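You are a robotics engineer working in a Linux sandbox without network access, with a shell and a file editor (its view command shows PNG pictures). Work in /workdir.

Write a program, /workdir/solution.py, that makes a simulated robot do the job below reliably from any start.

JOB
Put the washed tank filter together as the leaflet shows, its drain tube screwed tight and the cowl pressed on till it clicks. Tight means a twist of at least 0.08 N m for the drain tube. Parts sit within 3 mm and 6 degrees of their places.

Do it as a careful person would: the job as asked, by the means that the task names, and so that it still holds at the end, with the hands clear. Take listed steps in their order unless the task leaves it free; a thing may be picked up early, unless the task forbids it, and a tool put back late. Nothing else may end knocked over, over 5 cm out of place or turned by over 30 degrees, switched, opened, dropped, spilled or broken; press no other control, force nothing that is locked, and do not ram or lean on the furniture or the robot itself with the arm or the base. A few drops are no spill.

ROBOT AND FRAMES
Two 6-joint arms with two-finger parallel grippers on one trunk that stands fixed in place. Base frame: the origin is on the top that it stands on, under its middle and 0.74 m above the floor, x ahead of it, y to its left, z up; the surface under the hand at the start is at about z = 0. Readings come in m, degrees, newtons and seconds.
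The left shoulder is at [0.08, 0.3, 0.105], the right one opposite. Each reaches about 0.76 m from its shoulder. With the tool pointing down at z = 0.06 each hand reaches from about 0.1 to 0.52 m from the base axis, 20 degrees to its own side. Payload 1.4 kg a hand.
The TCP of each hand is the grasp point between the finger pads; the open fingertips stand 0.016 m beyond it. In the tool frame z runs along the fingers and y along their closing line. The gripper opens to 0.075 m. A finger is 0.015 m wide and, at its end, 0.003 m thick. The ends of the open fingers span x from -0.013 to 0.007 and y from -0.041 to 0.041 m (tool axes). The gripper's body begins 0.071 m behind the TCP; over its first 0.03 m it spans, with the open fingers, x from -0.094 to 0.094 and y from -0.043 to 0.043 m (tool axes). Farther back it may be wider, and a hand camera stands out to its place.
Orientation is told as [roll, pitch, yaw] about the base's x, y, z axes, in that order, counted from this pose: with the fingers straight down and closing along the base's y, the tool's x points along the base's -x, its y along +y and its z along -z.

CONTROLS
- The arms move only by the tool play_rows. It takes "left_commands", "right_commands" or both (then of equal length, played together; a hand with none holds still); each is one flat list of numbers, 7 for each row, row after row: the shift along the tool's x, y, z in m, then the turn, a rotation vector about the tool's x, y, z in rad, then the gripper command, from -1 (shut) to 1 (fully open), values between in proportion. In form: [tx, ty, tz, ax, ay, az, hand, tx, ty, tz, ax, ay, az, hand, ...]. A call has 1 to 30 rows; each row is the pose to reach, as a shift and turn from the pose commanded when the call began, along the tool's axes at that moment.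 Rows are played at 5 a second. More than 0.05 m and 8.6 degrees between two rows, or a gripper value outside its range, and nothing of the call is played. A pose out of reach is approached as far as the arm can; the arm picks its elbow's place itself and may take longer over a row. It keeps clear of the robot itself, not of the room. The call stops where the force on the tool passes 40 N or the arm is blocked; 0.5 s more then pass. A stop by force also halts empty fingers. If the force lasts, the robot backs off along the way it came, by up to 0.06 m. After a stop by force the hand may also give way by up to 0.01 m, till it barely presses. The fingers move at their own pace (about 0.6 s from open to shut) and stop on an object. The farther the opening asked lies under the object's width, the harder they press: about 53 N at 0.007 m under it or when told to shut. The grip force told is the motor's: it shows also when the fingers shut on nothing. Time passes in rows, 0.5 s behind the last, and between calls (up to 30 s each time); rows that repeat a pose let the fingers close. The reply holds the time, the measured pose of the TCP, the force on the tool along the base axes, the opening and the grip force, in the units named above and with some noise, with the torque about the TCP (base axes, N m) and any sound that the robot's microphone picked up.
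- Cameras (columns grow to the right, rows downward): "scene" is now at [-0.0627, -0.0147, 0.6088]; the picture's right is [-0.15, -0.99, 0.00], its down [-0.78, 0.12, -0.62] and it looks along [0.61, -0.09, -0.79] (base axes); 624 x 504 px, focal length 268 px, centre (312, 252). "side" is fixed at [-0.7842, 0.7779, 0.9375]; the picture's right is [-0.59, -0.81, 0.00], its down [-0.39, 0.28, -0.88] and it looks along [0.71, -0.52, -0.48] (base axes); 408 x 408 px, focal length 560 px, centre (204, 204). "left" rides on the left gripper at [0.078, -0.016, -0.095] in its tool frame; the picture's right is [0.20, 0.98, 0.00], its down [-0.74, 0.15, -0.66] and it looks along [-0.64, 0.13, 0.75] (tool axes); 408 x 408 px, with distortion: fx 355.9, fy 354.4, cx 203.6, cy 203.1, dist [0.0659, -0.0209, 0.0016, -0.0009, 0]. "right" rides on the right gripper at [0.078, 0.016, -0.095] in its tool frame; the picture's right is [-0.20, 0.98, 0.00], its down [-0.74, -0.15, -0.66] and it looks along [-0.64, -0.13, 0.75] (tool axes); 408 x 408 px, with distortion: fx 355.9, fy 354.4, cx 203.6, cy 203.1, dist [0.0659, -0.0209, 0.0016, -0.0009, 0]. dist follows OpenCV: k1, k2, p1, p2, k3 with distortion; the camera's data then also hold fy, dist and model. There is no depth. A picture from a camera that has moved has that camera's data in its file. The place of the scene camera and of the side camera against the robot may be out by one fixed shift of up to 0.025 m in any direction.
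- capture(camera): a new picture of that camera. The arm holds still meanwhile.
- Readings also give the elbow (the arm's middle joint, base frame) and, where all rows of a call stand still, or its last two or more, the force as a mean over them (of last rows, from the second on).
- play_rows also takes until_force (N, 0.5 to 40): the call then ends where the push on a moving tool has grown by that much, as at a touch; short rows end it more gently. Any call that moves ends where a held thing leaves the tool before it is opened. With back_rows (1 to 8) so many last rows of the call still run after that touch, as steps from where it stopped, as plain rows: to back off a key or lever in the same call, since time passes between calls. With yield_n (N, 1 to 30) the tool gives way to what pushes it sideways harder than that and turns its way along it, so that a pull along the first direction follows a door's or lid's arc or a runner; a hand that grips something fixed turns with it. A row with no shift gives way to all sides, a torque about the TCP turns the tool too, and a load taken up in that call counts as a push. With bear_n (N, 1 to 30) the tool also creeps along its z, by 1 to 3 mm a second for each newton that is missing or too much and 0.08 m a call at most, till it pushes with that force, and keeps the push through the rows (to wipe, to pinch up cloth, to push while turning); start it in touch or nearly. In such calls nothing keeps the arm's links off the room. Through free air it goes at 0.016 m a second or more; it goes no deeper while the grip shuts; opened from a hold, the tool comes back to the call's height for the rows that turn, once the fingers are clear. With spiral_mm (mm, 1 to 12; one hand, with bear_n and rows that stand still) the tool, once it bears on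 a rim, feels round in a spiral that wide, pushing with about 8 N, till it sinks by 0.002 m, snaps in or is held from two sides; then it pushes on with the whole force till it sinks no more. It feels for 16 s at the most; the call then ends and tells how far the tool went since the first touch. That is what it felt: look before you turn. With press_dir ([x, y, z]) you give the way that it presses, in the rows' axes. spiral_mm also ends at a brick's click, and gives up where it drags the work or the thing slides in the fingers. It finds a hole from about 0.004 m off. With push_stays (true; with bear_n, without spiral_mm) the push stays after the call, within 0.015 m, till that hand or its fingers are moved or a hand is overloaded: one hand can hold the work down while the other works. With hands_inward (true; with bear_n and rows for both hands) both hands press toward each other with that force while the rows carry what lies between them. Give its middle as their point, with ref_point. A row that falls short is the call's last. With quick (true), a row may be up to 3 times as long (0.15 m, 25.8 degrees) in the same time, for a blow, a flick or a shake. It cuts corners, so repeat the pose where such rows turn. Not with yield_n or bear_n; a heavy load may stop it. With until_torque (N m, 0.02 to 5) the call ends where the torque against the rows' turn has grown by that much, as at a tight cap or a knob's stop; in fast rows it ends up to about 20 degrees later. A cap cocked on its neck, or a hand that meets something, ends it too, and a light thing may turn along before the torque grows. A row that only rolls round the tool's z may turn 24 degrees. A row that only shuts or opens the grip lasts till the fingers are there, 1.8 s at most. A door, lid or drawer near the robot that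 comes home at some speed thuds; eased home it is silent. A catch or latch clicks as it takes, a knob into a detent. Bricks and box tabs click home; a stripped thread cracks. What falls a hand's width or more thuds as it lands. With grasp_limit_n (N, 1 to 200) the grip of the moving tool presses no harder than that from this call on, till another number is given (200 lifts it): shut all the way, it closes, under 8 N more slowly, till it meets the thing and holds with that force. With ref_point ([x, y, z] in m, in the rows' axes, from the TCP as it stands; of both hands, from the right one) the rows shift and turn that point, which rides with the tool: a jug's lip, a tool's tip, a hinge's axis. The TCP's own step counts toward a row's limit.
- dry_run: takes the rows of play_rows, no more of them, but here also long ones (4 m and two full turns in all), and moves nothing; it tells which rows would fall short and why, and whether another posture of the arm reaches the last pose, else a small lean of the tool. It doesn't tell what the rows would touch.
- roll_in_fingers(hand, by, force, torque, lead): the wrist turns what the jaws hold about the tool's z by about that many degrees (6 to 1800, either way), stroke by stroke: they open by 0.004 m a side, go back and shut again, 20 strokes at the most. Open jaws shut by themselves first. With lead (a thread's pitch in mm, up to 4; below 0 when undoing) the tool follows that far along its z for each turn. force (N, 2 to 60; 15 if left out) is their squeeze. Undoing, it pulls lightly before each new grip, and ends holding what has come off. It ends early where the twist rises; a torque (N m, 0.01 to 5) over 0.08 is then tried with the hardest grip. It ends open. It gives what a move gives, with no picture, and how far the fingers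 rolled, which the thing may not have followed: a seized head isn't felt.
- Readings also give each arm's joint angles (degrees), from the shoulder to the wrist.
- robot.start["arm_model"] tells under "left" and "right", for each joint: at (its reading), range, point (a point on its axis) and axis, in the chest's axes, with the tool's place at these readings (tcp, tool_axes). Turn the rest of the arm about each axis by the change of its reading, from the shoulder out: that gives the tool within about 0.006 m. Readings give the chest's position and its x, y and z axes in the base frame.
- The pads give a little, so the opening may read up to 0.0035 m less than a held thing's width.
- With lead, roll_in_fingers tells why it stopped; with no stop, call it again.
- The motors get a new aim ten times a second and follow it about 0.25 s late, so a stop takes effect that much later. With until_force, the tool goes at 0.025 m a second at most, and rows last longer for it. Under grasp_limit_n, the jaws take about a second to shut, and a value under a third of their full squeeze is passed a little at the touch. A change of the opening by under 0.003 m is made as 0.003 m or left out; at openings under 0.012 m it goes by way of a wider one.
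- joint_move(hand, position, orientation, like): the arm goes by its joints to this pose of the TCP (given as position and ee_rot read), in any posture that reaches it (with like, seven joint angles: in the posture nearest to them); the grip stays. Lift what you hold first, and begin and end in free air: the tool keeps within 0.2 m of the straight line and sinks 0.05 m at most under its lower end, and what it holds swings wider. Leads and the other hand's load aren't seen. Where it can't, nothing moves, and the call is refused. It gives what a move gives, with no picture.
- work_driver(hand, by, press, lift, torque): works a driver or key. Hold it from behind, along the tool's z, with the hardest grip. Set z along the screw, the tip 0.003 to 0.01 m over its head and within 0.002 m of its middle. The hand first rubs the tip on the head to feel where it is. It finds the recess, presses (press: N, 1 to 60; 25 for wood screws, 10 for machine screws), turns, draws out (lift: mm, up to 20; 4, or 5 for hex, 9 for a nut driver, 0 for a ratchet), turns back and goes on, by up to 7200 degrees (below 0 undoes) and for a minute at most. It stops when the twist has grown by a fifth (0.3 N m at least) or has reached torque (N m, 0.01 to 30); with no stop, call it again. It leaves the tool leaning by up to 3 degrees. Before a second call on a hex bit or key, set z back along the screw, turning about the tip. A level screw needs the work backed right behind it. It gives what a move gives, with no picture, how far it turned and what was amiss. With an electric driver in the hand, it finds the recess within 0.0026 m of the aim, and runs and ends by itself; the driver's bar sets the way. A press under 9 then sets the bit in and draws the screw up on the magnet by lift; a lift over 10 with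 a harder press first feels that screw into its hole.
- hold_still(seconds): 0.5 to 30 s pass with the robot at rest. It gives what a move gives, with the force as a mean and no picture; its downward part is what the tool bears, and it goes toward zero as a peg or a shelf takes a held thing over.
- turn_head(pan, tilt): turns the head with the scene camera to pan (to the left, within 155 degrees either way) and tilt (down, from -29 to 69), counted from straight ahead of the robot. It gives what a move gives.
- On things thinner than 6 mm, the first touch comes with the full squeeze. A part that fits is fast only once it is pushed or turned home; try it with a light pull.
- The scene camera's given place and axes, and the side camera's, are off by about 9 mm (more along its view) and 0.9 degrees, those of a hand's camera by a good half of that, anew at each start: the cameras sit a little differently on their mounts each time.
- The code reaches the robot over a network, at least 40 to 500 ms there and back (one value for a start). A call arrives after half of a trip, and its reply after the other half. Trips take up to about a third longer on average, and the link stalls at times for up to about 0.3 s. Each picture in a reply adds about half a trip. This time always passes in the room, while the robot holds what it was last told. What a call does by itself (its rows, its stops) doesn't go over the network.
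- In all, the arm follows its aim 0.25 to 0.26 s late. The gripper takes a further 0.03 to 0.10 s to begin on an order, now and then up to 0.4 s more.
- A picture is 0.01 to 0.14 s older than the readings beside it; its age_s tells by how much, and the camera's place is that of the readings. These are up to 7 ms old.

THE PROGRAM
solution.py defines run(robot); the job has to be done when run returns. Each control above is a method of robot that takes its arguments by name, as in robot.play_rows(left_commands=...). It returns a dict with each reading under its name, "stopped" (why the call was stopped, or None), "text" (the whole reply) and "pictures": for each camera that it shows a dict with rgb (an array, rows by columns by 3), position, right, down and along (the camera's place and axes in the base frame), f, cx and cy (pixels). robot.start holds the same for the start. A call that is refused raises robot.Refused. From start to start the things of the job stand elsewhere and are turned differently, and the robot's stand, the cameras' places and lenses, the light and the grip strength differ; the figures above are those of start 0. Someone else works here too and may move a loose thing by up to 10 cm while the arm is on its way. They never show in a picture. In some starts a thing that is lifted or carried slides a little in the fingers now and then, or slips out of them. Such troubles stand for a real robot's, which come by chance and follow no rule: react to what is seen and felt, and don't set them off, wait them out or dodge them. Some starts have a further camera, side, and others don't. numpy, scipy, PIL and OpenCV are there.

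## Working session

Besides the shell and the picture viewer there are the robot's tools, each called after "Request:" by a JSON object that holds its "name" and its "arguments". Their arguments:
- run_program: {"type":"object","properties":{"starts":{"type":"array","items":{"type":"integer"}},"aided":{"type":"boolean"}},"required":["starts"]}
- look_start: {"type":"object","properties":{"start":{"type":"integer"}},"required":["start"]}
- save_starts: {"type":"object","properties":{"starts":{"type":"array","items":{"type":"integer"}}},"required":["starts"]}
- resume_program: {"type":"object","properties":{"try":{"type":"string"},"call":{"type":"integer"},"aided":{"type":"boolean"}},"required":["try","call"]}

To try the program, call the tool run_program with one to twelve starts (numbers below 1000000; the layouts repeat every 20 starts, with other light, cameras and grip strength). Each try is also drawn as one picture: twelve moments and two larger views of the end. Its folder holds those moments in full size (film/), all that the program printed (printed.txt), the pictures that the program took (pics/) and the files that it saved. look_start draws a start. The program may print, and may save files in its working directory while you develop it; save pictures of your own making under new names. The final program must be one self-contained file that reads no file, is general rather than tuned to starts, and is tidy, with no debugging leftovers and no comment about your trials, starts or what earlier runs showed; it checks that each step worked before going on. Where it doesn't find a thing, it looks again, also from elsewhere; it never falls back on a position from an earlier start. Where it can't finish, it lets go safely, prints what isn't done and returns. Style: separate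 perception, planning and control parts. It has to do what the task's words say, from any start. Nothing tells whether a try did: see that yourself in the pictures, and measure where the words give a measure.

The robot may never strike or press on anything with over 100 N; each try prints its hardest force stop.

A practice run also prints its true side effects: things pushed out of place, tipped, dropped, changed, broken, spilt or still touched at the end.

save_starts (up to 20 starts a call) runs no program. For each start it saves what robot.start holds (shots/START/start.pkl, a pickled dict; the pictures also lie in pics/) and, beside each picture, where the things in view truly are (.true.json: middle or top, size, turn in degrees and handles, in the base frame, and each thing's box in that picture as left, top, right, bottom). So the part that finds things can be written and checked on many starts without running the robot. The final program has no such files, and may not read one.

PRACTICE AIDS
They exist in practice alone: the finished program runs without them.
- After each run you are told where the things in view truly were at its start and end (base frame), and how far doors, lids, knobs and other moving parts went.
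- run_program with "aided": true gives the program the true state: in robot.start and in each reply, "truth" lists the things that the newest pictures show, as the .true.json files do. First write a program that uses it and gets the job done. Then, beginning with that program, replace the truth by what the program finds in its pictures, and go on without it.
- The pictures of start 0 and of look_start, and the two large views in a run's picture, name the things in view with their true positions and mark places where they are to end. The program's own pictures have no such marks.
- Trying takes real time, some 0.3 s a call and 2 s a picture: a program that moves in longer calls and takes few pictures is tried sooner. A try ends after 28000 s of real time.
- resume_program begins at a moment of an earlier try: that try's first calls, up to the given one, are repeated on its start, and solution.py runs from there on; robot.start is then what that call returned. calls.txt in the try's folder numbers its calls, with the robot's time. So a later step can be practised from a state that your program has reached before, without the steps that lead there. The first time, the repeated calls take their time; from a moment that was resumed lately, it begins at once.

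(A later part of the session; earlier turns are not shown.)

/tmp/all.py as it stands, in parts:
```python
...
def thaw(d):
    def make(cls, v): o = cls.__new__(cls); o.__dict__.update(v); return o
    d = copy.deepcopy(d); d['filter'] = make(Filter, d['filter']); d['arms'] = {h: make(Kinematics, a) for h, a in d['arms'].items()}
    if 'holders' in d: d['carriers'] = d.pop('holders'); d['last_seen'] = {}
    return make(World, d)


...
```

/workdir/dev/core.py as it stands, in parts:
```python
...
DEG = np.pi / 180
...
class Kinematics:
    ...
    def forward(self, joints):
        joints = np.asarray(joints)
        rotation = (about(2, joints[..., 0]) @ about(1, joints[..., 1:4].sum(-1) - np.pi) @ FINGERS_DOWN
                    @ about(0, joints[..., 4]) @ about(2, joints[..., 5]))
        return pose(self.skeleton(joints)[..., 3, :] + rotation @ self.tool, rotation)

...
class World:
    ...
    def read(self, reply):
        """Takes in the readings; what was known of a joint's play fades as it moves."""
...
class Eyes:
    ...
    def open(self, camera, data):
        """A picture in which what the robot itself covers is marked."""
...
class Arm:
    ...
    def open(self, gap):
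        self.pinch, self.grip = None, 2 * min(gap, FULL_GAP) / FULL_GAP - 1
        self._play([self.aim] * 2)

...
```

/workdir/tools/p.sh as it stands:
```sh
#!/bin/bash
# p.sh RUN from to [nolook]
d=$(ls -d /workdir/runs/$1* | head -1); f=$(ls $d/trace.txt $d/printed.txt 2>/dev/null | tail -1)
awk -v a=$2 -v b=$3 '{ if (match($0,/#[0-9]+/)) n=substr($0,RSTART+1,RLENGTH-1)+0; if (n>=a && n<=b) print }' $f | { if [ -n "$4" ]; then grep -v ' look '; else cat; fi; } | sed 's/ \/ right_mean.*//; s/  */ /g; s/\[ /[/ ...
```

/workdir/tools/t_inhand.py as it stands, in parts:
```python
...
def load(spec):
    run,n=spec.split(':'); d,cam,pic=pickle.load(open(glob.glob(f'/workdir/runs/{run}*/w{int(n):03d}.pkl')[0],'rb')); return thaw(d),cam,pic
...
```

View /tmp/s.png

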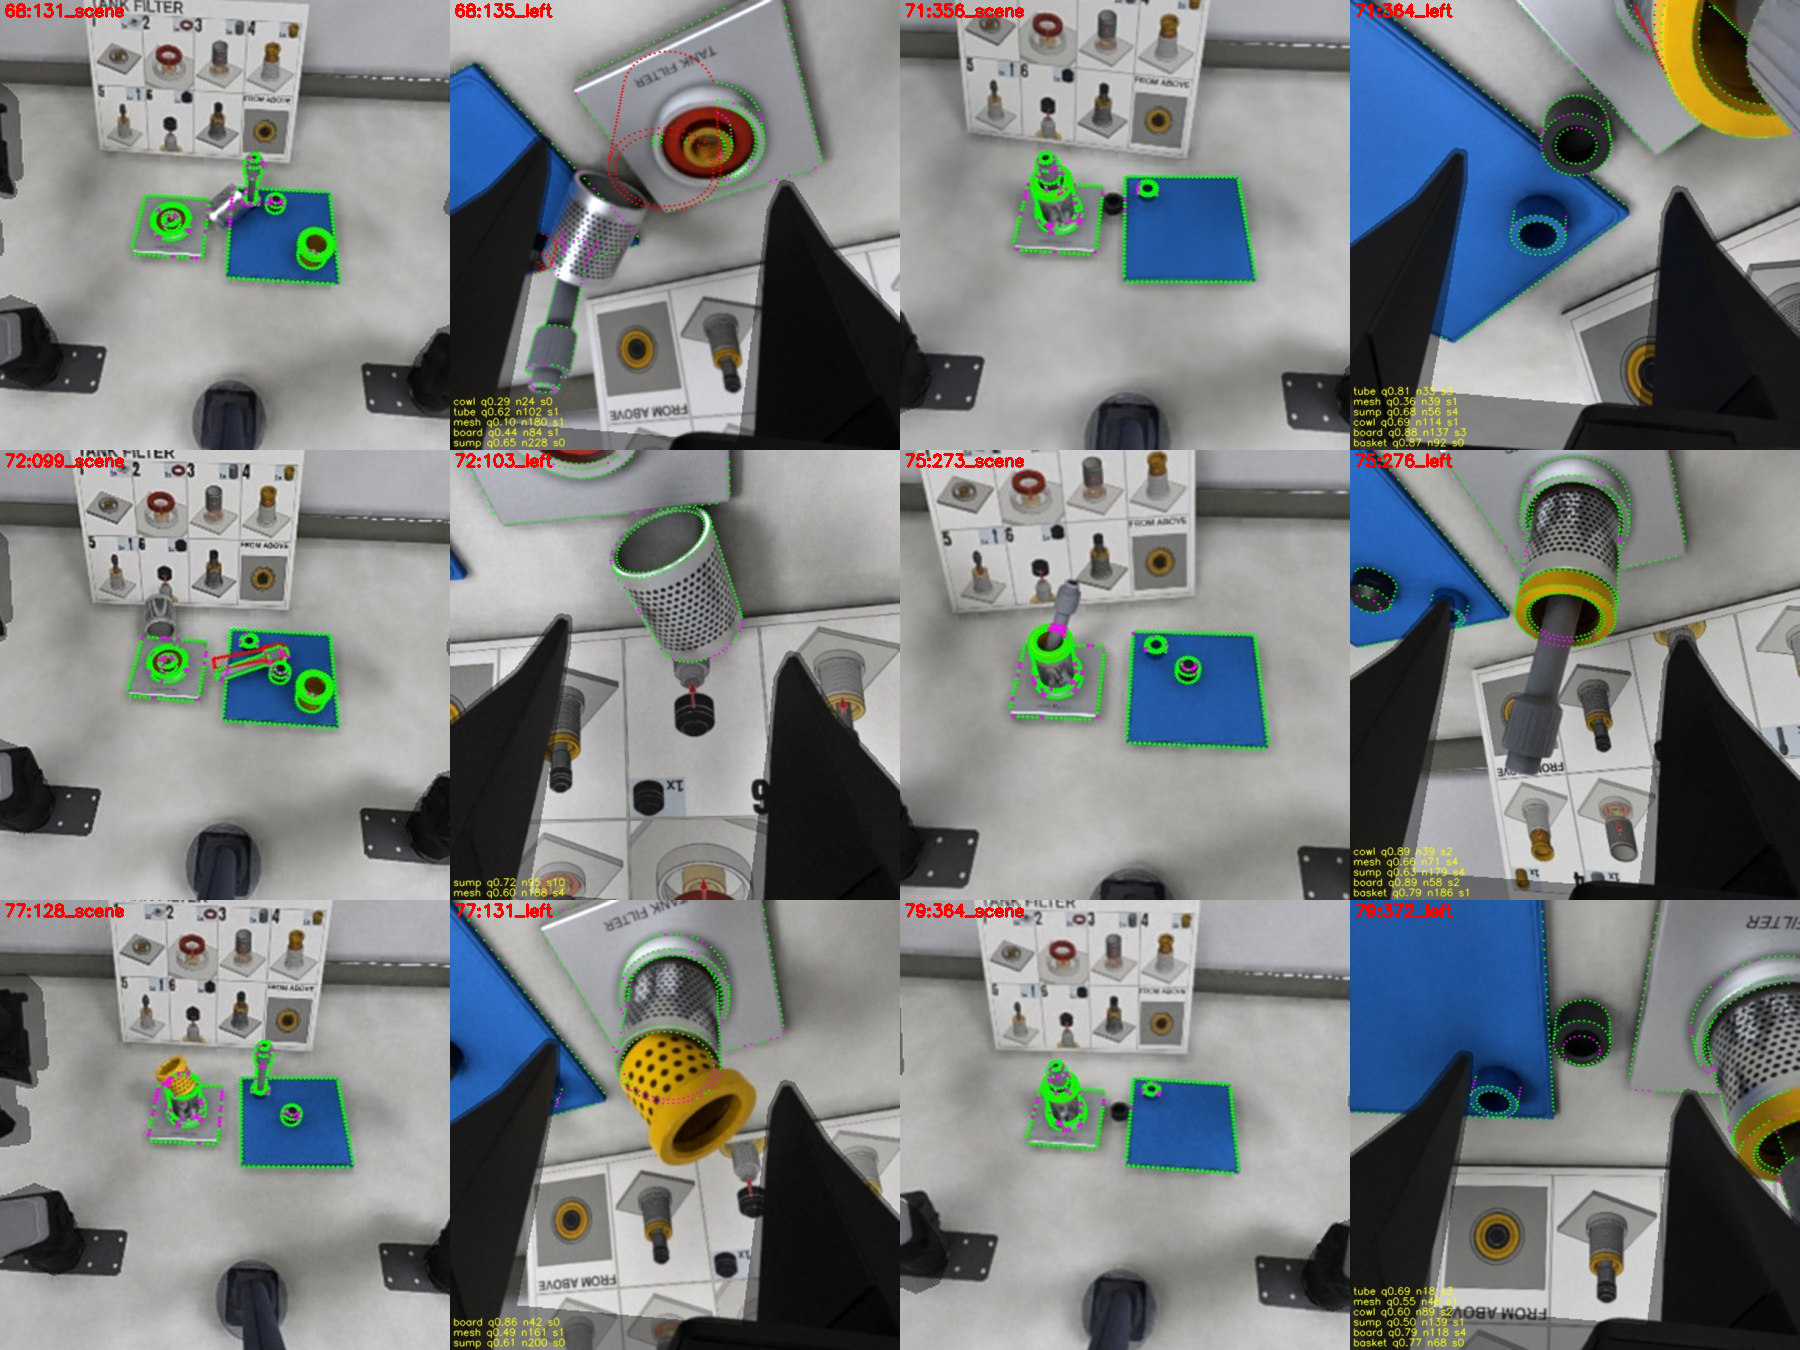

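```bash
cd /workdir && for f in runs/02[3456]_*; do t=$(ls $f/trace.txt $f/printed.txt 2>/dev/null | head -1); n=$(grep -c "slipped out" $f/printed.txt); echo -n "${f#runs/}:$n "; done; echo; for f in runs/028_* runs/030_*; do a=$(grep -c "slipped out" $f/printed.txt); b=$(grep -c "injected" $f/printed.txt); echo -n "${f#runs/}:$a/$b "; done; echo; grep -H "Setback" runs/02[456]_*/printed.txt | sed 's/runs.//; s/.printed.txt//' | cut -c1-120 | awk -F: '{c[$1]++; if (c[$1]<=3) print}'; W=200 tools/p.sh 030_start84 66 80
```

```text
023_start1:0 023_start5:1 024_start12:0 024_start14:0 024_start19:0 024_start7:0 025_start41:0 025_start45:0 025_start48:1 025_start49:0 025_start50:0 025_start53:0 025_start56:0 025_start58:0 026_start40:0 026_start42:0 026_start43:0 026_start44:0 026_start46:0 026_start47:2 026_start51:0 026_start52:0 026_start55:0 026_start57:0 026_start59:0 026_start61:0 
028_start60:3/3 028_start62:2/2 028_start63:1/1 028_start64:3/3 028_start65:4/3 028_start66:2/2 028_start67:3/3 028_start68:2/2 028_start69:2/2 028_start73:0/1 028_start74:1/2 028_start81:1/2 030_start68:2/2 030_start70:2/2 030_start71:2/2 030_start72:1/1 030_start75:3/3 030_start76:3/3 030_start77:1/1 030_start78:2/2 030_start79:2/2 030_start80:1/1 030_start82:3/3 030_start84:0/0 
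024_start12:Setback: the mesh is not where it was
024_start14:Setback: the sump is not where it was
024_start19:Setback: no hand can take the seal where it is and bring it to its place
025_start41:#288 Setback: the cowl doesn't go home
025_start48:#21 Setback: the part slipped out of the fingers
026_start43:#108 Setback: the basket is not where it was
026_start44:#113 Setback: the basket is not where it was
026_start46:#268 Setback: the cowl is not where it was
026_start47:#105 Setback: the basket is not where it was
026_start47:#167 Setback: the part slipped out of the fingers
026_start47:#219 Setback: the part slipped out of the fingers
026_start51:#14 Setback: the seal is not where it was
026_start52:#156 Setback: the tube is not where it was
026_start57:#21 Setback: the seal can't be put in as it is held
026_start57:#25 Setback: the seal can't be put in as it is held
026_start59:#74 Setback: the mesh is not where it was
026_start61:#154 Setback: the tube is not where it was
026_start61:#184 Setback: the tube is not where it was
026_start61:#190 Setback: there is no place to put the tube down
 #67 left press(2) at [333.15 129.51 39.38] miss [0.97 -0.26 2.65 0.37 -0.17 -0.12] F [-1.2, -0.5, 2.0] Tz 0.01 gap 40.0 0.4
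 pressed: tip [-3.42 1.42 16.26] F [2.74, -5.25, 33.22] [2.2, -4.5, 32.0] T [0.11, 0.53, 0.13] lag [0.23 6.69 5.71 -2.45 4.34 0.18]
 pressed: tip [0.43 0.35 22.58] F None [-3.5, 1.9, 1.7] T [-0.02, -0.04, 0.05] lag [-0.02 0.81 0.45 -0.05 0.48 -0.02]
 #69 left press(2) at [332.53 129.94 39.31] miss [0.35 0.17 2.58 0.64 -0.29 -0.22] F [-3.5, 1.9, 1.7] Tz 0.05 gap 39.8 0.0
 #70 left move(1) at [332.56 129.75 75.14] miss [0.37 -0.04 -1.59 -0.08 -0.21 -0.09] F [-2.0, 2.9, -0.6] Tz -0.09 gap 39.8 0.1
== #70 fit mesh (187s)
 #71 look scene corr None: basket q0.81 n115 s0 | board q0.83 n105 s0 | sump q0.50 n101 s0 | mesh q0.47 n89 s0 | tube q0.41 n76 s0 | cowl q0.84 n45 s0
GRASP mesh upright left cost 2.4 tilt 32 h 32 q [-56. 40. 69. 40. -9. -15.] home 1.0s
 #72 left open(1) at [332.59 130. 75.24] F [0.1, 0.2, -0.3] Tz 0.0 gap 74.8 0.0
 #74 left travel(2) at [349.4 -109.73 103.47] miss [1.74 0.26 2.78 -0.39 -0.21 -0.05] F [-1.4, 1.8, -0.6] Tz 0.05 gap 74.8 0.0
 #75 look left corr [-4.58 -2.44 -1.68]: mesh q0.72 n234 s6 | board q0.93 n43 s3 | basket q0.88 n32 s2
 #76 left move(1) at [364.9 -122.66 66.01] miss [0.39 1.03 0.1 -0.03 -0.06 0.25] F [0.8, -0.6, 0.1] Tz 0.0 gap 74.8 0.0
 #77 look left corr [0.82 1.29 -0.13]: mesh q0.63 n312 s2 | basket q0.85 n42 s7 | board q0.96 n50 s1 | cowl q0.89 n36 s5
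 #78 left move(1) at [370.68 -127.93 52.84] miss [0.2 -0.07 -1.23 0.38 0.19 0.07] F [2.6, -3.9, 1.9] Tz 0.02 gap 74.8 0.0
Setback: something holds the left hand back
```

```bash
cd /workdir && W=200 tools/p.sh 030_start84 78 100 | head -30; cat > /tmp/d.py <<'EOF'
exec(open('/workdir/tools/ld.py').read())
import sys,glob
run=glob.glob('/workdir/runs/%s*'%sys.argv[1])[0]; L=pickle.load(open(run+'/log.pkl','rb'))
w=thaw(pickle.load(open(sorted(glob.glob(run+'/w*.pkl'))[0],'rb'))[0])
for p in L['plays']:
    if int(sys.argv[2])<=p['n']<=int(sys.argv[3]):
        k=w.arms[p['hand']]; r=L['calls'][p['n']-1][2]
        print(p['n'],len(p['aims']),'aim',k.forward(p['aims'][-1])[:3,3]*1e3,'at',k.forward(p['q1'])[:3,3]*1e3,'lag',(p['aims'][-1]-p['q1'])/DEG,'F',r[p['hand']+'_ft_force'],'gap %.1f'%(r[p['hand']+'_finger_gap']*1e3))
EOF
python3 /tmp/d.py 030_start84 76 84
```

```text
 #78 left move(1) at [370.68 -127.93 52.84] miss [0.2 -0.07 -1.23 0.38 0.19 0.07] F [2.6, -3.9, 1.9] Tz 0.02 gap 74.8 0.0
Setback: something holds the left hand back
== #81 recover (207s)
 #82 left open(1) at [369.89 -127.09 52.13] F [0.8, 0.1, 0.4] Tz -0.01 gap 74.8 0.1
 #83 left move(1) at [347.7 -107.49 94.5] miss [0.46 1.79 -4.48 0.4 0.31 0.23] F [-1.9, 0.7, -2.9] Tz 0.06 gap 74.8 0.1
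 #86 left travel(3) at [257.08 341.13 190.3] miss [1.25 -0.35 0.3 -0.17 -0.35 0.02] F [2.0, -1.2, 2.2] Tz 0.06 gap 74.8 0.0
 #87 look scene corr None: basket q0.81 n115 s0 | sump q0.61 n231 s0 | board q0.84 n107 s0 | mesh q0.47 n89 s0 | tube q0.42 n76 s0 | cowl q0.82 n45 s0
== #87 locate mesh (217s)
 #88 right travel(1) at [264.14 -117.91 152.] miss [-2.43 -0.16 -0.01 0.04 0.42 -0.3] F [-2.3, -1.7, -1.5] Tz 0.0 gap 75.0 0.1
 #89 look right corr [2.18 7.49 2.97]: basket q0.94 n105 s1 | board q0.85 n122 s4 | mesh q0.61 n142 s1 | tube q0.71 n114 s4 | cowl q0.86 n82 s4 | sump q0.48 n46 s1
 #90 right travel(1) at [274.21 54.26 139.06] miss [1.21 -0.97 1.58 0.33 -0.26 0.07] F [-2.9, -3.4, -2.6] Tz -0.07 gap 75.0 0.1
 #91 look right corr [1.77 -0.88 -2.32]: sump q0.54 n401 s2 | board q0.35 n18 s5
 #92 right travel(1) at [326.43 -150.02 151.12] miss [0.34 2.07 -0.31 0.09 -0.05 0.02] F [2.3, 1.5, 1.3] Tz -0.04 gap 75.0 0.0
 #93 look right corr [3.67 -0.15 0.17]: board q0.82 n77 s2 | mesh q0.67 n185 s1 | cowl q0.86 n88 s5
 #93 find mesh up,ly,st,pe,le in right span 0.04 -> q0.67 [381.25 -130.33 8.07] axis [-0.16 -0.22] (1.4s)
 #94 right travel(1) at [345.38 -173.24 151.63] miss [-0.82 -0.77 0.1 0.01 0.2 0.19] F [0.1, 0.2, 0.0] Tz -0.04 gap 75.0 0.1
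 #95 look right corr [2.36 -0.19 0.15]: basket q0.92 n84 s2 | board q0.82 n95 s3 | mesh q0.65 n185 s0 | tube q0.75 n91 s3 | cowl q0.87 n70 s1
== #95 fit mesh (235s)
 #96 look scene corr None: basket q0.81 n115 s0 | sump q0.63 n231 s0 | board q0.86 n105 s0 | tube q0.42 n76 s0 | mesh q0.51 n74 s0 | cowl q0.86 n45 s0
GRASP mesh upright left cost 2.4 tilt 32 h 32 q [-52. 40. 69. 39. 7. 12.] home 0.9s
 #97 right travel(1) at [256.98 -341.43 190.14] miss [1.15 0.25 0.14 -0.01 -0.21 0.14] F [0.8, 1.6, -0.2] Tz -0.04 gap 75.0 0.1
 #98 left open(1) at [256.35 343.28 190.16] F [0.9, -0.3, 0.0] Tz 0.01 gap 74.8 0.0
 #100 left travel(2) at [366.46 -93.56 101.44] miss [-0.05 1.67 0.55 0.27 0.08 0.29] F [2.3, -3.0, 1.0] Tz 0.02 gap 74.8 0.1
76 7 aim [ 364.09 -118.83   67.78] at [ 364.1 -117.9   67.7] lag [-0.03  0.19 -0.33  0.13  0.12  0.14] F [0.8, -0.6, 0.1] gap 74.8
78 5 aim [ 368.93 -124.47   56.16] at [ 369.1 -124.5   54.9] lag [ 0.01 -0.51  0.71 -0.64  0.09  0.04] F [2.6, -3.9, 1.9] gap 74.8
79 2 aim [ 368.89 -124.43   56.07] at [ 368.  -123.3   51.9] lag [ 0.03 -0.25 -0.36  0.09  0.08  0.07] F [2.9, -4.4, 0.6] gap 74.8
80 2 aim [ 368.87 -124.39   56.05] at [ 368.2 -123.7   54.2] lag [ 0.06 -0.01 -0.34  0.14  0.12 -0.04] F [2.0, -3.3, 0.7] gap 74.8
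81 2 aim [ 368.87 -124.39   56.05] at [ 368.5 -123.5   54. ] lag [-0.07 -0.05 -0.29  0.09 -0.11  0.12] F [-2.3, 2.3, -0.9] gap 74.8
82 2 aim [ 368.77 -124.16   55.5 ] at [ 368.3 -123.6   54.1] lag [-0.02 -0.03 -0.21  0.05 -0.07  0.11] F [0.8, 0.1, 0.4] gap 74.8
83 8 aim [ 346.01 -105.16  100.05] at [ 346.3 -103.3   95.5] lag [-0.15 -0.22 -0.51  0.17  0.01  0.08] F [-1.9, 0.7, -2.9] gap 74.8
84 7 aim [279.29 -54.5  185.8 ] at [279.6 -54.5 188.5] lag [ 0.04  0.35  0.    0.17  0.18 -0.05] F [2.3, -2.3, 0.5] gap 74.8
```

```bash
cd /workdir && wc -l src/*.py && cat build.sh && ls runs | tail -5 && cat dev/drop.py
```

```text
   206 src/1_geometry.py
   234 src/2_models.py
   668 src/3_perception.py
   362 src/4_planning.py
   292 src/5_control.py
   327 src/6_job.py
  2089 total
#!/bin/bash
# ./build.sh            -> final solution.py ; ./build.sh dev [extra.py] -> with dev hooks
cd /workdir
cat src/[0-9]_*.py > dev/core.py
if [ "$1" = dev ]; then cat dev/core.py dev/hooks.py $2 > solution.py; elif [ "$1" = final ]; then cp dev/core.py solution.py; fi
030_start78
030_start79
030_start80
030_start82
030_start84
# dev only: lets parts fall in mid-carry, to practise the recovery
DROP = dict(rng=None, seen=set(), left=None)


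@_wrap(Job, 'pick')
def _(orig, self, name, grasp):
    if DROP['rng'] is None: DROP['rng'] = np.random.default_rng(int(abs(self.world.joints['left'].sum() + self.world.frame('sump')[0, 3]) * 1e7) % 100000)
    DROP['left'] = int(DROP['rng'].integers(3, 22)) if name not in DROP['seen'] and DROP['rng'].random() < 0.5 else None
    DROP['seen'].add(name)
    return orig(self, name, grasp)


@_wrap(Arm, '_call')
def _(orig, self, aims, **k):
    if DROP['left'] is not None and not k and self.pinch is not None and self.world.carried(self.hand):
        if max(DROP["left"], 0) < len(aims) - 1:
            n, DROP["left"] = max(DROP["left"], 0), None
            name = self.world.carried(self.hand)[0]
            orig(self, aims[:n + 1])
            pinch, self.pinch, self.grip = self.pinch, None, min(1, 2 * (self.gap + .012) / FULL_GAP - 1)
            orig(self, aims[n + 1:n + 2].repeat(2, 0))
            print('Setback: (injected drop of the %s from %s)' % (name, fmt(self.world.frame(name))))
            self.pinch, self.grip = pinch, -1.0
            return orig(self, np.array([self.aim] * 6))
        DROP['left'] -= len(aims)
    return orig(self, aims, **k)
```

```bash
cd /workdir && cat src/5_control.py
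```

```text
# ======================================================================================
# Control
# ======================================================================================

class Arm:
    """Moves one soft arm so that its tool truly gets where it should."""

    TRAVEL_ROW, LONGEST_ROW = (28 * MM, 7 * DEG), (46 * MM, 8.2 * DEG)
    FRICTION, SCATTER, LOST = 0.25 * DEG, 0.14 * DEG, 3 * DEG

    def __init__(self, robot, world, hand):
        self.robot, self.world, self.hand = robot, world, hand
        self.kinematics = world.arms[hand]
        self.grip, self.pinch, self.heard_click, self.reply = 1.0, None, False, robot.start
        self._lose_aim()

    @property
    def tool(self):
        return self.world.tool(self.hand)

    @property
    def gap(self):
        return self.world.gaps[self.hand]

    @property
    def fingertips(self):
        return apply(self.tool, [0, 0, FINGERTIP])

    @property
    def twist(self):
        """The torque with which something resists a clockwise turn of the tool about the vertical."""
        return self.reply[self.hand + "_wrist_torque"][2]

    def _lose_aim(self):
        """The aim is the reading at which the arm would rest without friction or contact."""
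        self.aim, self.aim_doubt = self.world.joints[self.hand].copy(), (2 * self.FRICTION) ** 2

    def _learn_aim(self, moved):
        self.aim_doubt += (0.04 * DEG) ** 2 + (0.005 * moved) ** 2
        gain = self.aim_doubt / (self.aim_doubt + self.SCATTER ** 2)
        self.aim = self.aim + gain * (self.world.joints[self.hand] - self.aim)
        self.aim_doubt *= 1 - gain

    def _pace(self, path):
        """How far the tool shifts and turns between rows of joint angles."""
        frames = self.kinematics.forward(path)
        return np.linalg.norm(difference(frames[1:], frames[:-1]).reshape(-1, 2, 3), axis=-1)

    def _play(self, aims, **options):
        """Plays aims, in as many rows and calls as that takes. True if they ran to their end."""
        path = np.array([self.aim, *aims])
        counts = (self._pace(path) / self.LONGEST_ROW).max(1).astype(int) + 1
        aims = np.concatenate([np.linspace(a, b, count + 1)[1:] for a, b, count in zip(path, path[1:], counts)])
        return all(self._call(aims[i:i + 30], **options) for i in range(0, len(aims), 30))

    def _call(self, aims, **options):
        steps = inverse(self.kinematics.forward(self.aim)) @ self.kinematics.forward(aims)
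        rows = np.c_[difference(steps, np.eye(4)), np.full(len(aims), self.grip)]
        self.reply = self.robot.play_rows(**{self.hand + "_commands": rows.ravel().tolist()}, **options)
        self.world.read(self.reply)
        self.heard_click |= any(sound in (self.reply.get("heard") or "") for sound in ("snap", "click"))
        stopped, short = self.reply["stopped"] or "", re.search(r"out of reach.*?row (\d+)", self.reply["text"])
        if stopped:
            self._lose_aim()
        elif short:
            self.aim, self.aim_doubt = np.array([self.aim, *aims][int(short[1]) - 1]), self.LOST ** 2
        else:
            self.aim = np.array(aims[-1])
        if self.pinch is not None and ("left the tool" in stopped or self.gap < self.pinch - 6 * MM):
            self.pinch = None
            raise StepFailed("the part slipped out of the fingers")
        return not (stopped or short)

    def _aims(self, postures):
        """The readings at which the arm truly has these postures."""
        world, hand = self.world, self.hand
        turning = np.diff([world.true_joints(hand)[0], *(posture[0] for posture in postures)])
        slack, aims = world.slack[hand], []
        for posture, change in zip(postures, turning):
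            slack = np.clip(slack + change / (0.02 * DEG), -1, 1)
            reading = posture - world.joint_error(hand, posture, slack)
            aims.append(posture - world.joint_error(hand, reading, slack))
        return np.array(aims)

    def _follow(self, postures, free=True, push=0.0, **options):
        """Passes through true postures. Each joint is led by its friction, and twice that just before the end.

        A free move must not be stopped; one in contact tells whether it ran to its end.
        """
        start, aims = self.world.joints[self.hand], self._aims(postures)
        leads = np.clip(np.diff([start, *aims], axis=0) * len(aims) / (0.08 * DEG), -1, 1) * self.FRICTION
        rows = np.array([*(aims + leads)[:-1], aims[-1] + 2 * leads[-1], aims[-1]])
        arrived = self._play(self.kinematics.loaded(rows, push), **options)
        if free:
            self._learn_aim(np.linalg.norm(aims[-1] - start))
        if free and not arrived:
            raise StepFailed(f"the {self.hand} arm was {self.reply['stopped'] or 'at the end of its reach'}")
        return arrived

    def _posture(self, goal):
        joints, margin = self.world.solve(self.hand, goal)
        if np.min(margin) < -3 * DEG:
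            raise StepFailed("a pose is out of the arm's reach")
        return joints

    def travel(self, goal):
        """Goes to a pose by a clear way."""
        world, load = self.world, self.world.carried(self.hand)
        room = Room(world, self.hand, self.gap, *load, carrying=bool(load),
                    other_posture=world.true_joints(other_hand(self.hand)))
        for posture in room.route(world.true_joints(self.hand), self._posture(goal)):
            start = world.true_joints(self.hand)
            count = int(20 * (self._pace(np.linspace(start, posture, 21)) / self.TRAVEL_ROW).max()) + 2
            shares = np.r_[np.arange(count - 1) + 0.6, count - 1] / (count - 1)
            self._follow(start + np.outer(shares, posture - start))

    def move(self, goal, step=8 * MM, free=True):
        """Goes straight to a pose."""
        change = difference(goal, self.tool)
        count = int(max(np.linalg.norm(change[:3]) / step, np.linalg.norm(change[3:]) / (4 * DEG))) + 1
        self._follow(self._posture(between(self.tool, goal, np.arange(1, count + 1) / count)), free)

    def move_within_reach(self, goal):
        """Goes straight towards a pose, as far as the joints allow."""
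        way = between(self.tool, goal, np.linspace(0, 1, 9))
        margins = self.world.solve(self.hand, way)[1]
        self.move(way[np.cumprod(margins >= min(margins[0], 2 * DEG)).sum() - 1])

    def settle(self, goal, point=(0, 0, FINGERTIP), across=0.45 * MM, along=1.2 * MM):
        """Nudges the tool against its joints' friction until a point that rides with it is in place."""
        misses = []
        for leeway in np.linspace(1, 2, 8):
            misses.append(apply(goal, point) - apply(self.tool, point))
            swing = np.linalg.norm(difference(goal, self.tool)[3:])
            if np.hypot(*misses[-1][:2]) < leeway * across and abs(misses[-1][2]) < leeway * along and swing < 1.2 * DEG:
                return
            if len(misses) > 3 and np.linalg.norm(np.mean(misses[-3:], 0)) > 2.5 * MM:
                self.aim_doubt = self.LOST ** 2
                raise StepFailed(f"something holds the {self.hand} hand back")
            self.move(goal)

    def press(self, goal, force):
        """Bears down on a pose with about this force, then takes the load off."""
        loaded = self.kinematics.loaded(self._aims([self._posture(goal)]), force)[0]
        self._play([*np.linspace(self.aim, loaded, int(force / 3) + 4)[1:], loaded, loaded, loaded])
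        self._play(np.linspace(self.aim, self.world.joints[self.hand], 4)[1:])
        self.world.shake(self.hand)

    def swing(self, axis, tool, end, push=None, **options):
        """Takes a tool pose, given in a frame, round that frame's z axis from where it is to an angle.

        With a push the tool is in contact; then the result tells whether the turn ran to its end.
        """
        start = difference(inverse(axis) @ self.tool, tool)[5]
        angles = np.linspace(start, end, int(abs(end - start) / (7 * DEG)) + 2)[1:]
        postures = self._posture(axis @ spun(angles) @ tool)
        return self._follow(postures, push is None, push or 0.0, **options)

    def open(self, gap):
        self.pinch, self.grip = None, 2 * min(gap, FULL_GAP) / FULL_GAP - 1
        self._play([self.aim] * 2)

    def grasp(self, width, force):
        """Shuts the fingers and checks that they meet something of this width."""
        self.pinch, self.grip = None, -1.0
        self._play([self.aim] * 3, grasp_limit_n=force)
        if abs(self.gap + 1 * MM - width) > 4 * MM:
            raise StepFailed(f"the fingers shut to {self.gap / MM:.0f} mm on a part of {width / MM:.0f} mm")
        self.pinch = self.gap


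class Scout:
    """Aims the cameras to keep the world's estimate true, and finds what has gone astray."""

    NEARBY = 0.13
    SURVEY = [np.array([x, y, 0]) for x in (0.2, 0.42) for y in (-0.4, -0.2, 0, 0.2, 0.4)]

    def __init__(self, robot, world, arms):
        self.robot, self.world, self.arms, self.eyes = robot, world, arms, Eyes(world)
        self.oriented, self.picture = set(), None

    def is_parked(self, hand):
        return np.linalg.norm(difference(parking_pose(self.world, hand), self.arms[hand].tool)[:3]) < 40 * MM

    def park(self, *hands):
        for hand in hands:
            if not self.is_parked(hand):
                self.arms[hand].travel(parking_pose(self.world, hand))

    def use(self, hand):
        """Clears the other arm away. The first time, the hand gets its bearings from a safe height."""
        self.park(other_hand(hand))
        if hand not in self.oriented:
            self.oriented.add(hand)
            for name in filter(self.world.knows, ("sump", "board") if hand == "left" else ("board", "sump")):
                self.view(self.world.middle(name), 0.27, hands=[hand])
        return self.arms[hand]

    def look(self, camera):
        """Follows all things in a new picture and gives their qualities. One that has left its place is sought nearby."""
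        world = self.world
        self.picture = self.eyes.open(camera, self.robot.capture(camera=camera)["pictures"][camera])
        qualities = self.eyes.follow(self.picture)
        for name in world.carried(None):
            if name in qualities and max(qualities.get(member, 0) for member in (name, *world.carried(name))) <= Eyes.GOOD:
                stance, least = stance_of(world.frame(name)), max(Eyes.GOOD, qualities[name] + 0.2)
                found = self.eyes.find(self.picture, name, [stance], world.middle(name), self.NEARBY, least)
                qualities[name] = max(qualities[name], found)
        for name in sorted(world.carried("sump"), key=lambda name: world.middle(name)[2])[-1:]:
            if camera in HANDS and qualities.get(name, 1) < Eyes.FAIR:
                least = max(Eyes.FAIR, qualities[name] + 0.15)
                found = self.eyes.find(self.picture, name, ["stacked"], world.middle(name), 10 * MM, least)
                qualities[name] = max(qualities[name], found)
        return qualities

    def watch(self, camera, *groups, least=Eyes.GONE):
        """Looks, and fails if a group of things that belong together has moved or doesn't show where it should."""
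        frames = [self.world.frame(names[0]) for names in groups]
        qualities = self.look(camera)
        for names, before in zip(groups, frames):
            rated = {name: qualities[name] for name in names if name in qualities} or {names[0]: Eyes.GOOD}
            shift, swing = np.linalg.norm(difference(unspun(self.world.frame(names[0]), before), before).reshape(2, 3), axis=1)
            moved = not self.world.holder(names[0]) and (shift > 15 * MM or swing > 15 * DEG)
            if moved or max(rated.values()) <= least or min(rated.values()) < Eyes.NO_TRACE:
                raise StepFailed(f"the {names[0] if moved else min(rated, key=rated.get)} is not where it was")

    def view(self, spot, distance, bearing=0.0, hands=HANDS):
        """Looks at a spot with the nearest empty hand that can get there, or else from the head."""
        for hand in sorted(hands, key=lambda hand: reach_cost(self.world, hand, pose(spot))):
            tool = None if self.world.carried(hand) else plan_view(self.world, hand, spot, distance, bearing)
            if tool is not None:
                arm = self.use(hand)
                with contextlib.suppress(StepFailed):
                    arm.travel(tool)
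                    return self.look(hand)
        return self.overview()

    def overview(self):
        self.park(*HANDS)
        return self.look("scene")

    def take_stock(self):
        """Finds the things as they are laid out."""
        world = self.world
        for hand in HANDS:
            self.eyes.calibrate(hand, self.robot.start["pictures"][hand])
        self.robot.turn_head(pan=3, tilt=56)
        self.overview()
        for name in THINGS:
            searches = [(["upright"], TABLE_MIDDLE, 0.4)]
            if name == "tube" and world.knows("board"):
                searches = [(["upright"], apply(world.frame("board"), HOLDER.at), 10 * MM),
                            (["lying"], world.middle("board"), self.NEARBY)]
            elif name in PARTS and world.knows("board"):
                searches = [(["upright"], world.middle("board"), self.NEARBY)]
            any(self.eyes.find(self.picture, name, *search) for search in searches)

    def locate(self, name):
        """Makes sure of a thing: where it is thought to be, else from the head, else with the hands' cameras."""
        world = self.world
        stances = [stance for stance in HOLDS if HOLDS[stance][name]] + ["stacked", "perched"] if name in PARTS else ["upright"]
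        last = world.middle(name) if world.knows(name) else world.last_seen.get(name, TABLE_MIDDLE)
        survey = sorted(self.SURVEY, key=lambda spot: np.linalg.norm(spot - last))
        searches = [(last, self.NEARBY, None), *[(TABLE_MIDDLE, max(TABLE_SPAN), None)] * 2]
        searches += [(spot, 0.2, 0.32) for spot in (last * [1, 1, 0], *survey)]
        found, mistaken = world.knows(name), []
        while not (found and self._inspect(name, stances)):
            if not searches:
                raise ThingLost(f"the {name} can't be found")
            spot, span, distance = searches.pop(0)
            if name in PARTS:
                world.forget(name)
            self.view(spot, distance) if distance else self.overview()
            found = self.eyes.find(self.picture, name, stances, spot, span, ruled_out=() if distance else mistaken)
            mistaken += [world.middle(name)] if found else []
        if name in PARTS and np.linalg.norm((world.frame(name) - world.frame("sump"))[:2, 3]) < 15 * MM:
            world.hand_over(name, "sump")

    def _inspect(self, name, stances):
        """Whether close looks from two sides agree on a thing's place."""
        world, distance = self.world, 0.2 if name in PARTS else 0.3
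        self.view(world.middle(name), distance)
        stances = stances + ["leaning"] * (name in PARTS)
        if self.picture.camera not in HANDS:
            return False
        if not self.eyes.find(self.picture, name, stances, world.middle(name), 40 * MM, least=Eyes.FAIR):
            return False
        middle = world.middle(name)
        quality = self.view(middle, distance, 50 * DEG).get(name, 0)
        return quality > Eyes.GOOD and np.linalg.norm(world.middle(name) - middle) < 15 * MM
```

```bash
cd /workdir && cat src/6_job.py
```

```text
# ======================================================================================
# The job
# ======================================================================================

class Job:
    """Fits the parts in the leaflet's order; after a setback it finds out how things stand and goes on."""

    # Where (mm from the middle) a part is offered to an opening, in turn, until it goes in.
    OFFERS = ((0, 0, 0), (0, 0, 0), (1.4, 0, 0), (-1.4, 0, 0), (0, 1.4, 0), (0, -1.4, 0))
    TIGHT_TWIST, STOP_TWIST = 0.14, 0.15
    THREAD_ANGLE, SCREWED_HEIGHT = 1080 * DEG, 17.5 * MM
    MOST_SETBACKS = 14

    def __init__(self, robot):
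        self.troubles = (StepFailed, robot.Refused)
        self.world = World(robot.start)
        self.arms = {hand: Arm(robot, self.world, hand) for hand in HANDS}
        self.scout = Scout(robot, self.world, self.arms)
        self.to_do, self.tried_grasps = list(PUSHES), []
        self.setbacks_in_hand = 0

    def run(self):
        for setbacks in range(self.MOST_SETBACKS):
            try:
                self.recover() if setbacks else self.scout.take_stock()
                for name in ("board", "sump", *self.to_do):
                    if not self.world.knows(name):
                        self.scout.locate(name)
                while self.to_do:
                    self.fit(self.to_do[0])
                    self.to_do.pop(0)
                break
            except self.troubles as trouble:
                print(f"Setback: {trouble}")
            except ThingLost as trouble:
                print(f"Giving up: {trouble}")
                break
        self.leave()
        print(f"Not done: the {', the '.join(self.to_do)}." if self.to_do else "The tank filter is together.")

    def fit(self, name):
        self.tried_grasps = [grasp for grasp in self.tried_grasps if grasp[0] == name]
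        for _ in range(4):
            if not self.is_seated(name):
                self.bring(name)
        if not self.is_seated(name):
            raise StepFailed(f"the {name} doesn't get to its place")
        if name == "seal":
            self.tamp_seal()
        elif name == "tube":
            self.screw_tube()

    def misfit(self, name):
        """A part's frame in that of its seat."""
        return inverse(seat_of(self.world, name).frame) @ self.world.frame(name)

    def is_down(self, name, height=4 * MM):
        miss = self.misfit(name)
        in_place = np.hypot(*miss[:2, 3]) < (4 if name == "seal" else 7) * MM and miss[2, 3] < height and lean_of(miss) < 6 * DEG
        return in_place and (name != "cowl" or any(arm.heard_click for arm in self.arms.values()))

    def is_seated(self, name):
        return self.world.carriers[name] == "sump" and self.is_down(name)

    # ---- moving a part ----

    def bring(self, name):
        """Takes a part to its seat, or to a rest where it can be grasped better."""
        world = self.world
        if not world.holder(name):
            self.scout.look("scene")
            grasp, seat = plan_next_move(world, name, [grasp[1:] for grasp in self.tried_grasps])
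            self.pick(name, grasp)
            self.put(name, None if seat.mouths else seat)
        elif self.setbacks_in_hand < 2:
            self.put(name)
        else:
            self.put_aside()
            self.scout.locate(name)

    def pick(self, name, grasp):
        world, scout = self.world, self.scout
        planned = world.frame(name)
        arm = scout.use(grasp.hand)

        def hold():
            return unspun(world.frame(name), planned) @ grasp.tool

        self.tried_grasps.append((name, grasp.hand, hold()))
        arm.open(opening_for(grasp.width))
        arm.travel(backed(hold(), APPROACH))
        scout.watch(arm.hand, [name], least=Eyes.GOOD)
        arm.move(backed(hold(), 14 * MM))
        scout.watch(arm.hand, [name])
        arm.move(hold(), step=4 * MM)
        arm.settle(hold(), across=0.8 * MM)
        scout.watch(arm.hand, [name])
        arm.grasp(grasp.width, grasp.force)
        world.hand_over(name, arm.hand)
        pinched = apply(world.local(name), UP * apply(grasp.tool, [0, 0, FINGERTIP])[2])
        centring = inverse(grasp.tool)[1, 3] - pinched[1]
        world.displace(name, centring * arm.tool[:3, 1])
        world.loosen(name, 1 + abs(centring) / (3 * MM), 1 + abs(centring) / (2 * MM))
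        self.setbacks_in_hand = 0
        for each in self.arms.values():
            each.heard_click = False
        scout.look(arm.hand)
        self.lift(name)
        self.check_hold(name)

    def lift(self, name):
        """Raises a held part straight up, till it is out of the stack if it is in it."""
        arm, foot = self.arms[self.world.holder(name)], self.world.frame(name)[:3, 3]
        below = seat_of(self.world, name).mouths[0][:3, 3] - foot
        arm.move_within_reach(raised(arm.tool, max(LIFT, below[2] + HOVER if np.hypot(*below[:2]) < 20 * MM else 0)))

    def check_hold(self, name, *others):
        """Looks how a held part lies in the fingers now, and at other groups of things."""
        self.world.jolt(name, 1, 2)
        self.scout.watch(self.world.holder(name), [name], *others)

    def put(self, name, rest=None):
        """Lowers a held part onto its seat, or onto a rest, and leaves it there."""
        world, scout = self.world, self.scout
        arm = scout.use(world.holder(name))
        opening = opening_for(arm.gap)

        def seat():
            return rest or seat_of(world, name)

        def tool_for(frame):
            return frame @ SPINS[costs.argmin()] @ inverse(world.local(name))

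        costs = placing_costs(world, arm.hand, name, world.local(name), opening, seat())
        if not np.isfinite(costs.min()):
            raise StepFailed(f"the {name} can't be put in as it is held")
        arm.travel(tool_for(raised([*seat().mouths, seat().frame][0], HOVER)))
        scout.watch("scene", world.stack())
        self.check_hold(name, world.stack())
        for index in range(len(seat().mouths))[-2:]:
            self.enter(name, index, tool_for)
        arm.move(tool_for(seat().frame), step=5 * MM, free=False)
        for force in (2,) if rest else PUSHES[name]:
            arm.press(tool_for(seat().frame), force)
            world.displace(name, UP * max(0, seat().frame[2, 3] - world.frame(name)[2, 3] - 2 * MM))
            world.jolt(name, 1, 2)
            scout.look(arm.hand)
            if self.is_down(name, 2 * MM):
                break
        if not rest and not self.is_down(name):
            raise StepFailed(f"the {name} doesn't go home")
        world.hand_over(name, None if rest else "sump")
        arm.open(opening)
        world.loosen(name, [1, 1, 2], [1.5, 1.5, 0])
        arm.move_within_reach(backed(arm.tool, APPROACH))
        scout.watch(arm.hand, [name])

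    def enter(self, name, index, tool_for):
        """Lines a held part's foot up with one of the openings over its seat, and feels it in."""
        world = self.world
        arm = self.arms[world.holder(name)]

        def mouth():
            return seat_of(world, name).mouths[index]

        depth = min(9 * MM, mouth()[2, 3] - seat_of(world, name).frame[2, 3])
        for offer in np.array(self.OFFERS) * MM:
            arm.move(tool_for(shifted(mouth(), offer + 5 * MM * UP)), step=5 * MM)
            for _ in range(2):
                self.scout.watch(arm.hand, [name], world.stack())
                arm.settle(tool_for(shifted(mouth(), offer + 2.5 * MM * UP)), world.local(name)[:3, 3])
            arm.move(tool_for(shifted(mouth(), offer - depth * UP)), step=3 * MM, free=False)
            self.check_hold(name)
            if world.frame(name)[2, 3] - mouth()[2, 3] < min(5.5 * MM, depth / 2 + 3 * MM) - depth:
                return
        raise StepFailed(f"the {name} doesn't go into its opening")

    # ---- making a part fast ----

    def tamp_seal(self):
        """Presses the seal down its groove with both fingertips, crosswise, till it lies low both ways.

        A seal that is caught on the rim gives way all at once, so the full push is kept until it is nearly down.
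        """
        world, scout, tool, low = self.world, self.scout, None, 0

        def over(height):
            return level(world, "sump", height) @ tool

        for light_push in (6, 6, 10, 10, 14, 14):
            hand, tool = plan_tamping(world, tool)
            arm = scout.use(hand)
            arm.open(SEAL_TOP.width * MM)
            arm.travel(over(40))
            scout.watch(hand, world.stack())
            arm.move(over(20))
            scout.watch(hand, world.stack())
            arm.settle(over(19))
            world.forget("seal")
            arm.move(over(4), step=4 * MM, free=False)
            for force in (light_push, 18, SEAL_TOP.force):
                arm.press(over(0), force)
                height = arm.fingertips[2] - world.frame("sump")[2, 3]
                if height > (30 if force == light_push else 27) * MM:
                    break
            arm.move(over(40))
            if height < 16 * MM:
                raise StepFailed("the seal is not in its groove")
            low = low + 1 if height < 25 * MM else 0
            if low == 2:
                return
        raise StepFailed("the seal doesn't go down")

    def screw_tube(self):
        """Turns the tube by its knurl, stroke by stroke, till it is down and bears the twist."""
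        world, scout = self.world, self.scout
        hand, tool, angle = plan_strokes(world)
        arm, force, turned = scout.use(hand), KNURL.force, 0.0

        def ready():
            return level(world, "sump", 0) @ tool

        def is_low():
            return world.local("tube")[2, 3] < self.SCREWED_HEIGHT

        arm.open(FULL_GAP)
        arm.travel(backed(ready(), APPROACH))
        scout.watch(hand, world.stack())
        arm.move(backed(ready(), 14 * MM))
        scout.watch(hand, world.stack())
        arm.move(ready())
        for _ in range(int(2.5 * self.THREAD_ANGLE / angle)):
            push = 2 if is_low() or turned < self.THREAD_ANGLE * 0.7 else 6
            stopped = not self.stroke(arm, tool, angle / 2, -angle / 2, force, push, until_torque=self.STOP_TWIST)[0]
            turned += 0 if stopped else angle
            if is_low() and (stopped or turned > 1.2 * self.THREAD_ANGLE):
                if self.nip(arm, tool, force) > self.TIGHT_TWIST:
                    arm.move_within_reach(backed(arm.tool, APPROACH))
                    return
                force = min(force + 3, 2 * KNURL.force)
            elif stopped:
                self.stroke(arm, tool, -angle / 2, angle / 2, force, 2)
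        raise StepFailed("the tube doesn't get tight")

    def stroke(self, arm, tool, start, end, force, push, **options):
        """Turns the tube from one angle to another and lets go under load. Gives whether it got there, and the twist."""
        axis = level(self.world, "sump", 0)
        arm.swing(axis, tool, start)
        arm.settle(axis @ spun(start) @ tool, across=0.8 * MM)
        arm.grasp(KNURL.width * MM, force)
        arrived, twist = arm.swing(axis, tool, end, push, **options), arm.twist
        arm.open(opening_for(KNURL.width * MM))
        self.world.loosen("tube", [0.3, 0.3, 1.5], [0.5, 0.5, 0])
        self.scout.watch(arm.hand, self.world.stack())
        return arrived, twist

    def nip(self, arm, tool, force):
        """A short turn in which the fingers slip on a tight tube. Gives its twist beyond that of the same turn in the air."""
        for angle in (15 * DEG, -15 * DEG):
            arm.swing(level(self.world, "sump", 0), tool, angle)
        idle = arm.twist
        return self.stroke(arm, tool, 15 * DEG, -15 * DEG, force, 2)[1] - idle

    # ---- setbacks and the end ----

    def withdraw(self):
        """Gets the hands clear of what they are in or on. A part that has slipped out counts as lost."""
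        for hand, arm in self.arms.items():
            for name in self.world.carried(hand) if arm.pinch is None else ():
                self.world.forget(name)
            if self.scout.is_parked(hand):
                continue
            if self.world.carried(hand):
                self.lift(*self.world.carried(hand))
            else:
                arm.open(opening_for(arm.gap) if arm.grip < -0.99 and arm.gap > 3 * MM else arm.gap)
                with contextlib.suppress(StepFailed):
                    arm.move_within_reach(backed(arm.tool, APPROACH))

    def recover(self):
        """Finds out how things stand; what has been knocked off the stack is to be done again."""
        world, scout = self.world, self.scout
        self.setbacks_in_hand += 1
        self.withdraw()
        qualities = scout.overview()
        for arm in self.arms.values():
            if arm.gap < 3 * MM:
                arm.open(FULL_GAP)
        for name in ("board", "sump"):
            if not world.knows(name) or qualities.get(name, 1) <= Eyes.GOOD:
                scout.locate(name)
        fitted = [name for name in PUSHES if name not in self.to_do and world.knows(name)]
        qualities = scout.view(world.middle(fitted[-1]), 0.25) if fitted else {}
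        for name in fitted:
            if qualities.get(name, 1) < Eyes.GONE:
                scout.locate(name)
                if not self.is_seated(name):
                    self.to_do = list(PUSHES)[list(PUSHES).index(name):]
                    break
        if not world.holder(self.to_do[0]):
            scout.locate(self.to_do[0])

    def put_aside(self):
        """Sets what is held down by feel, for the way it lies in the fingers may not be known well."""
        for hand, arm in self.arms.items():
            for name in self.world.carried(hand):
                tool = plan_rest(self.world, name, opening_for(arm.gap))
                self.scout.use(hand).travel(raised(tool, HOVER))
                arm.move(raised(tool, -2 * MM), step=4 * MM, free=False)
                arm.open(opening_for(arm.gap))
                self.world.forget(name)
                arm.move_within_reach(backed(arm.tool, APPROACH))

    def leave(self):
        """Puts down what is still held and takes the hands away, each as far as it can be done."""
        steps = [self.withdraw, self.put_aside] if self.to_do else []
        for step in (*steps, lambda: self.scout.park(*HANDS)):
            try:
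                step()
            except self.troubles as trouble:
                print(f"Setback: {trouble}")


def run(robot):
    Job(robot).run()
```

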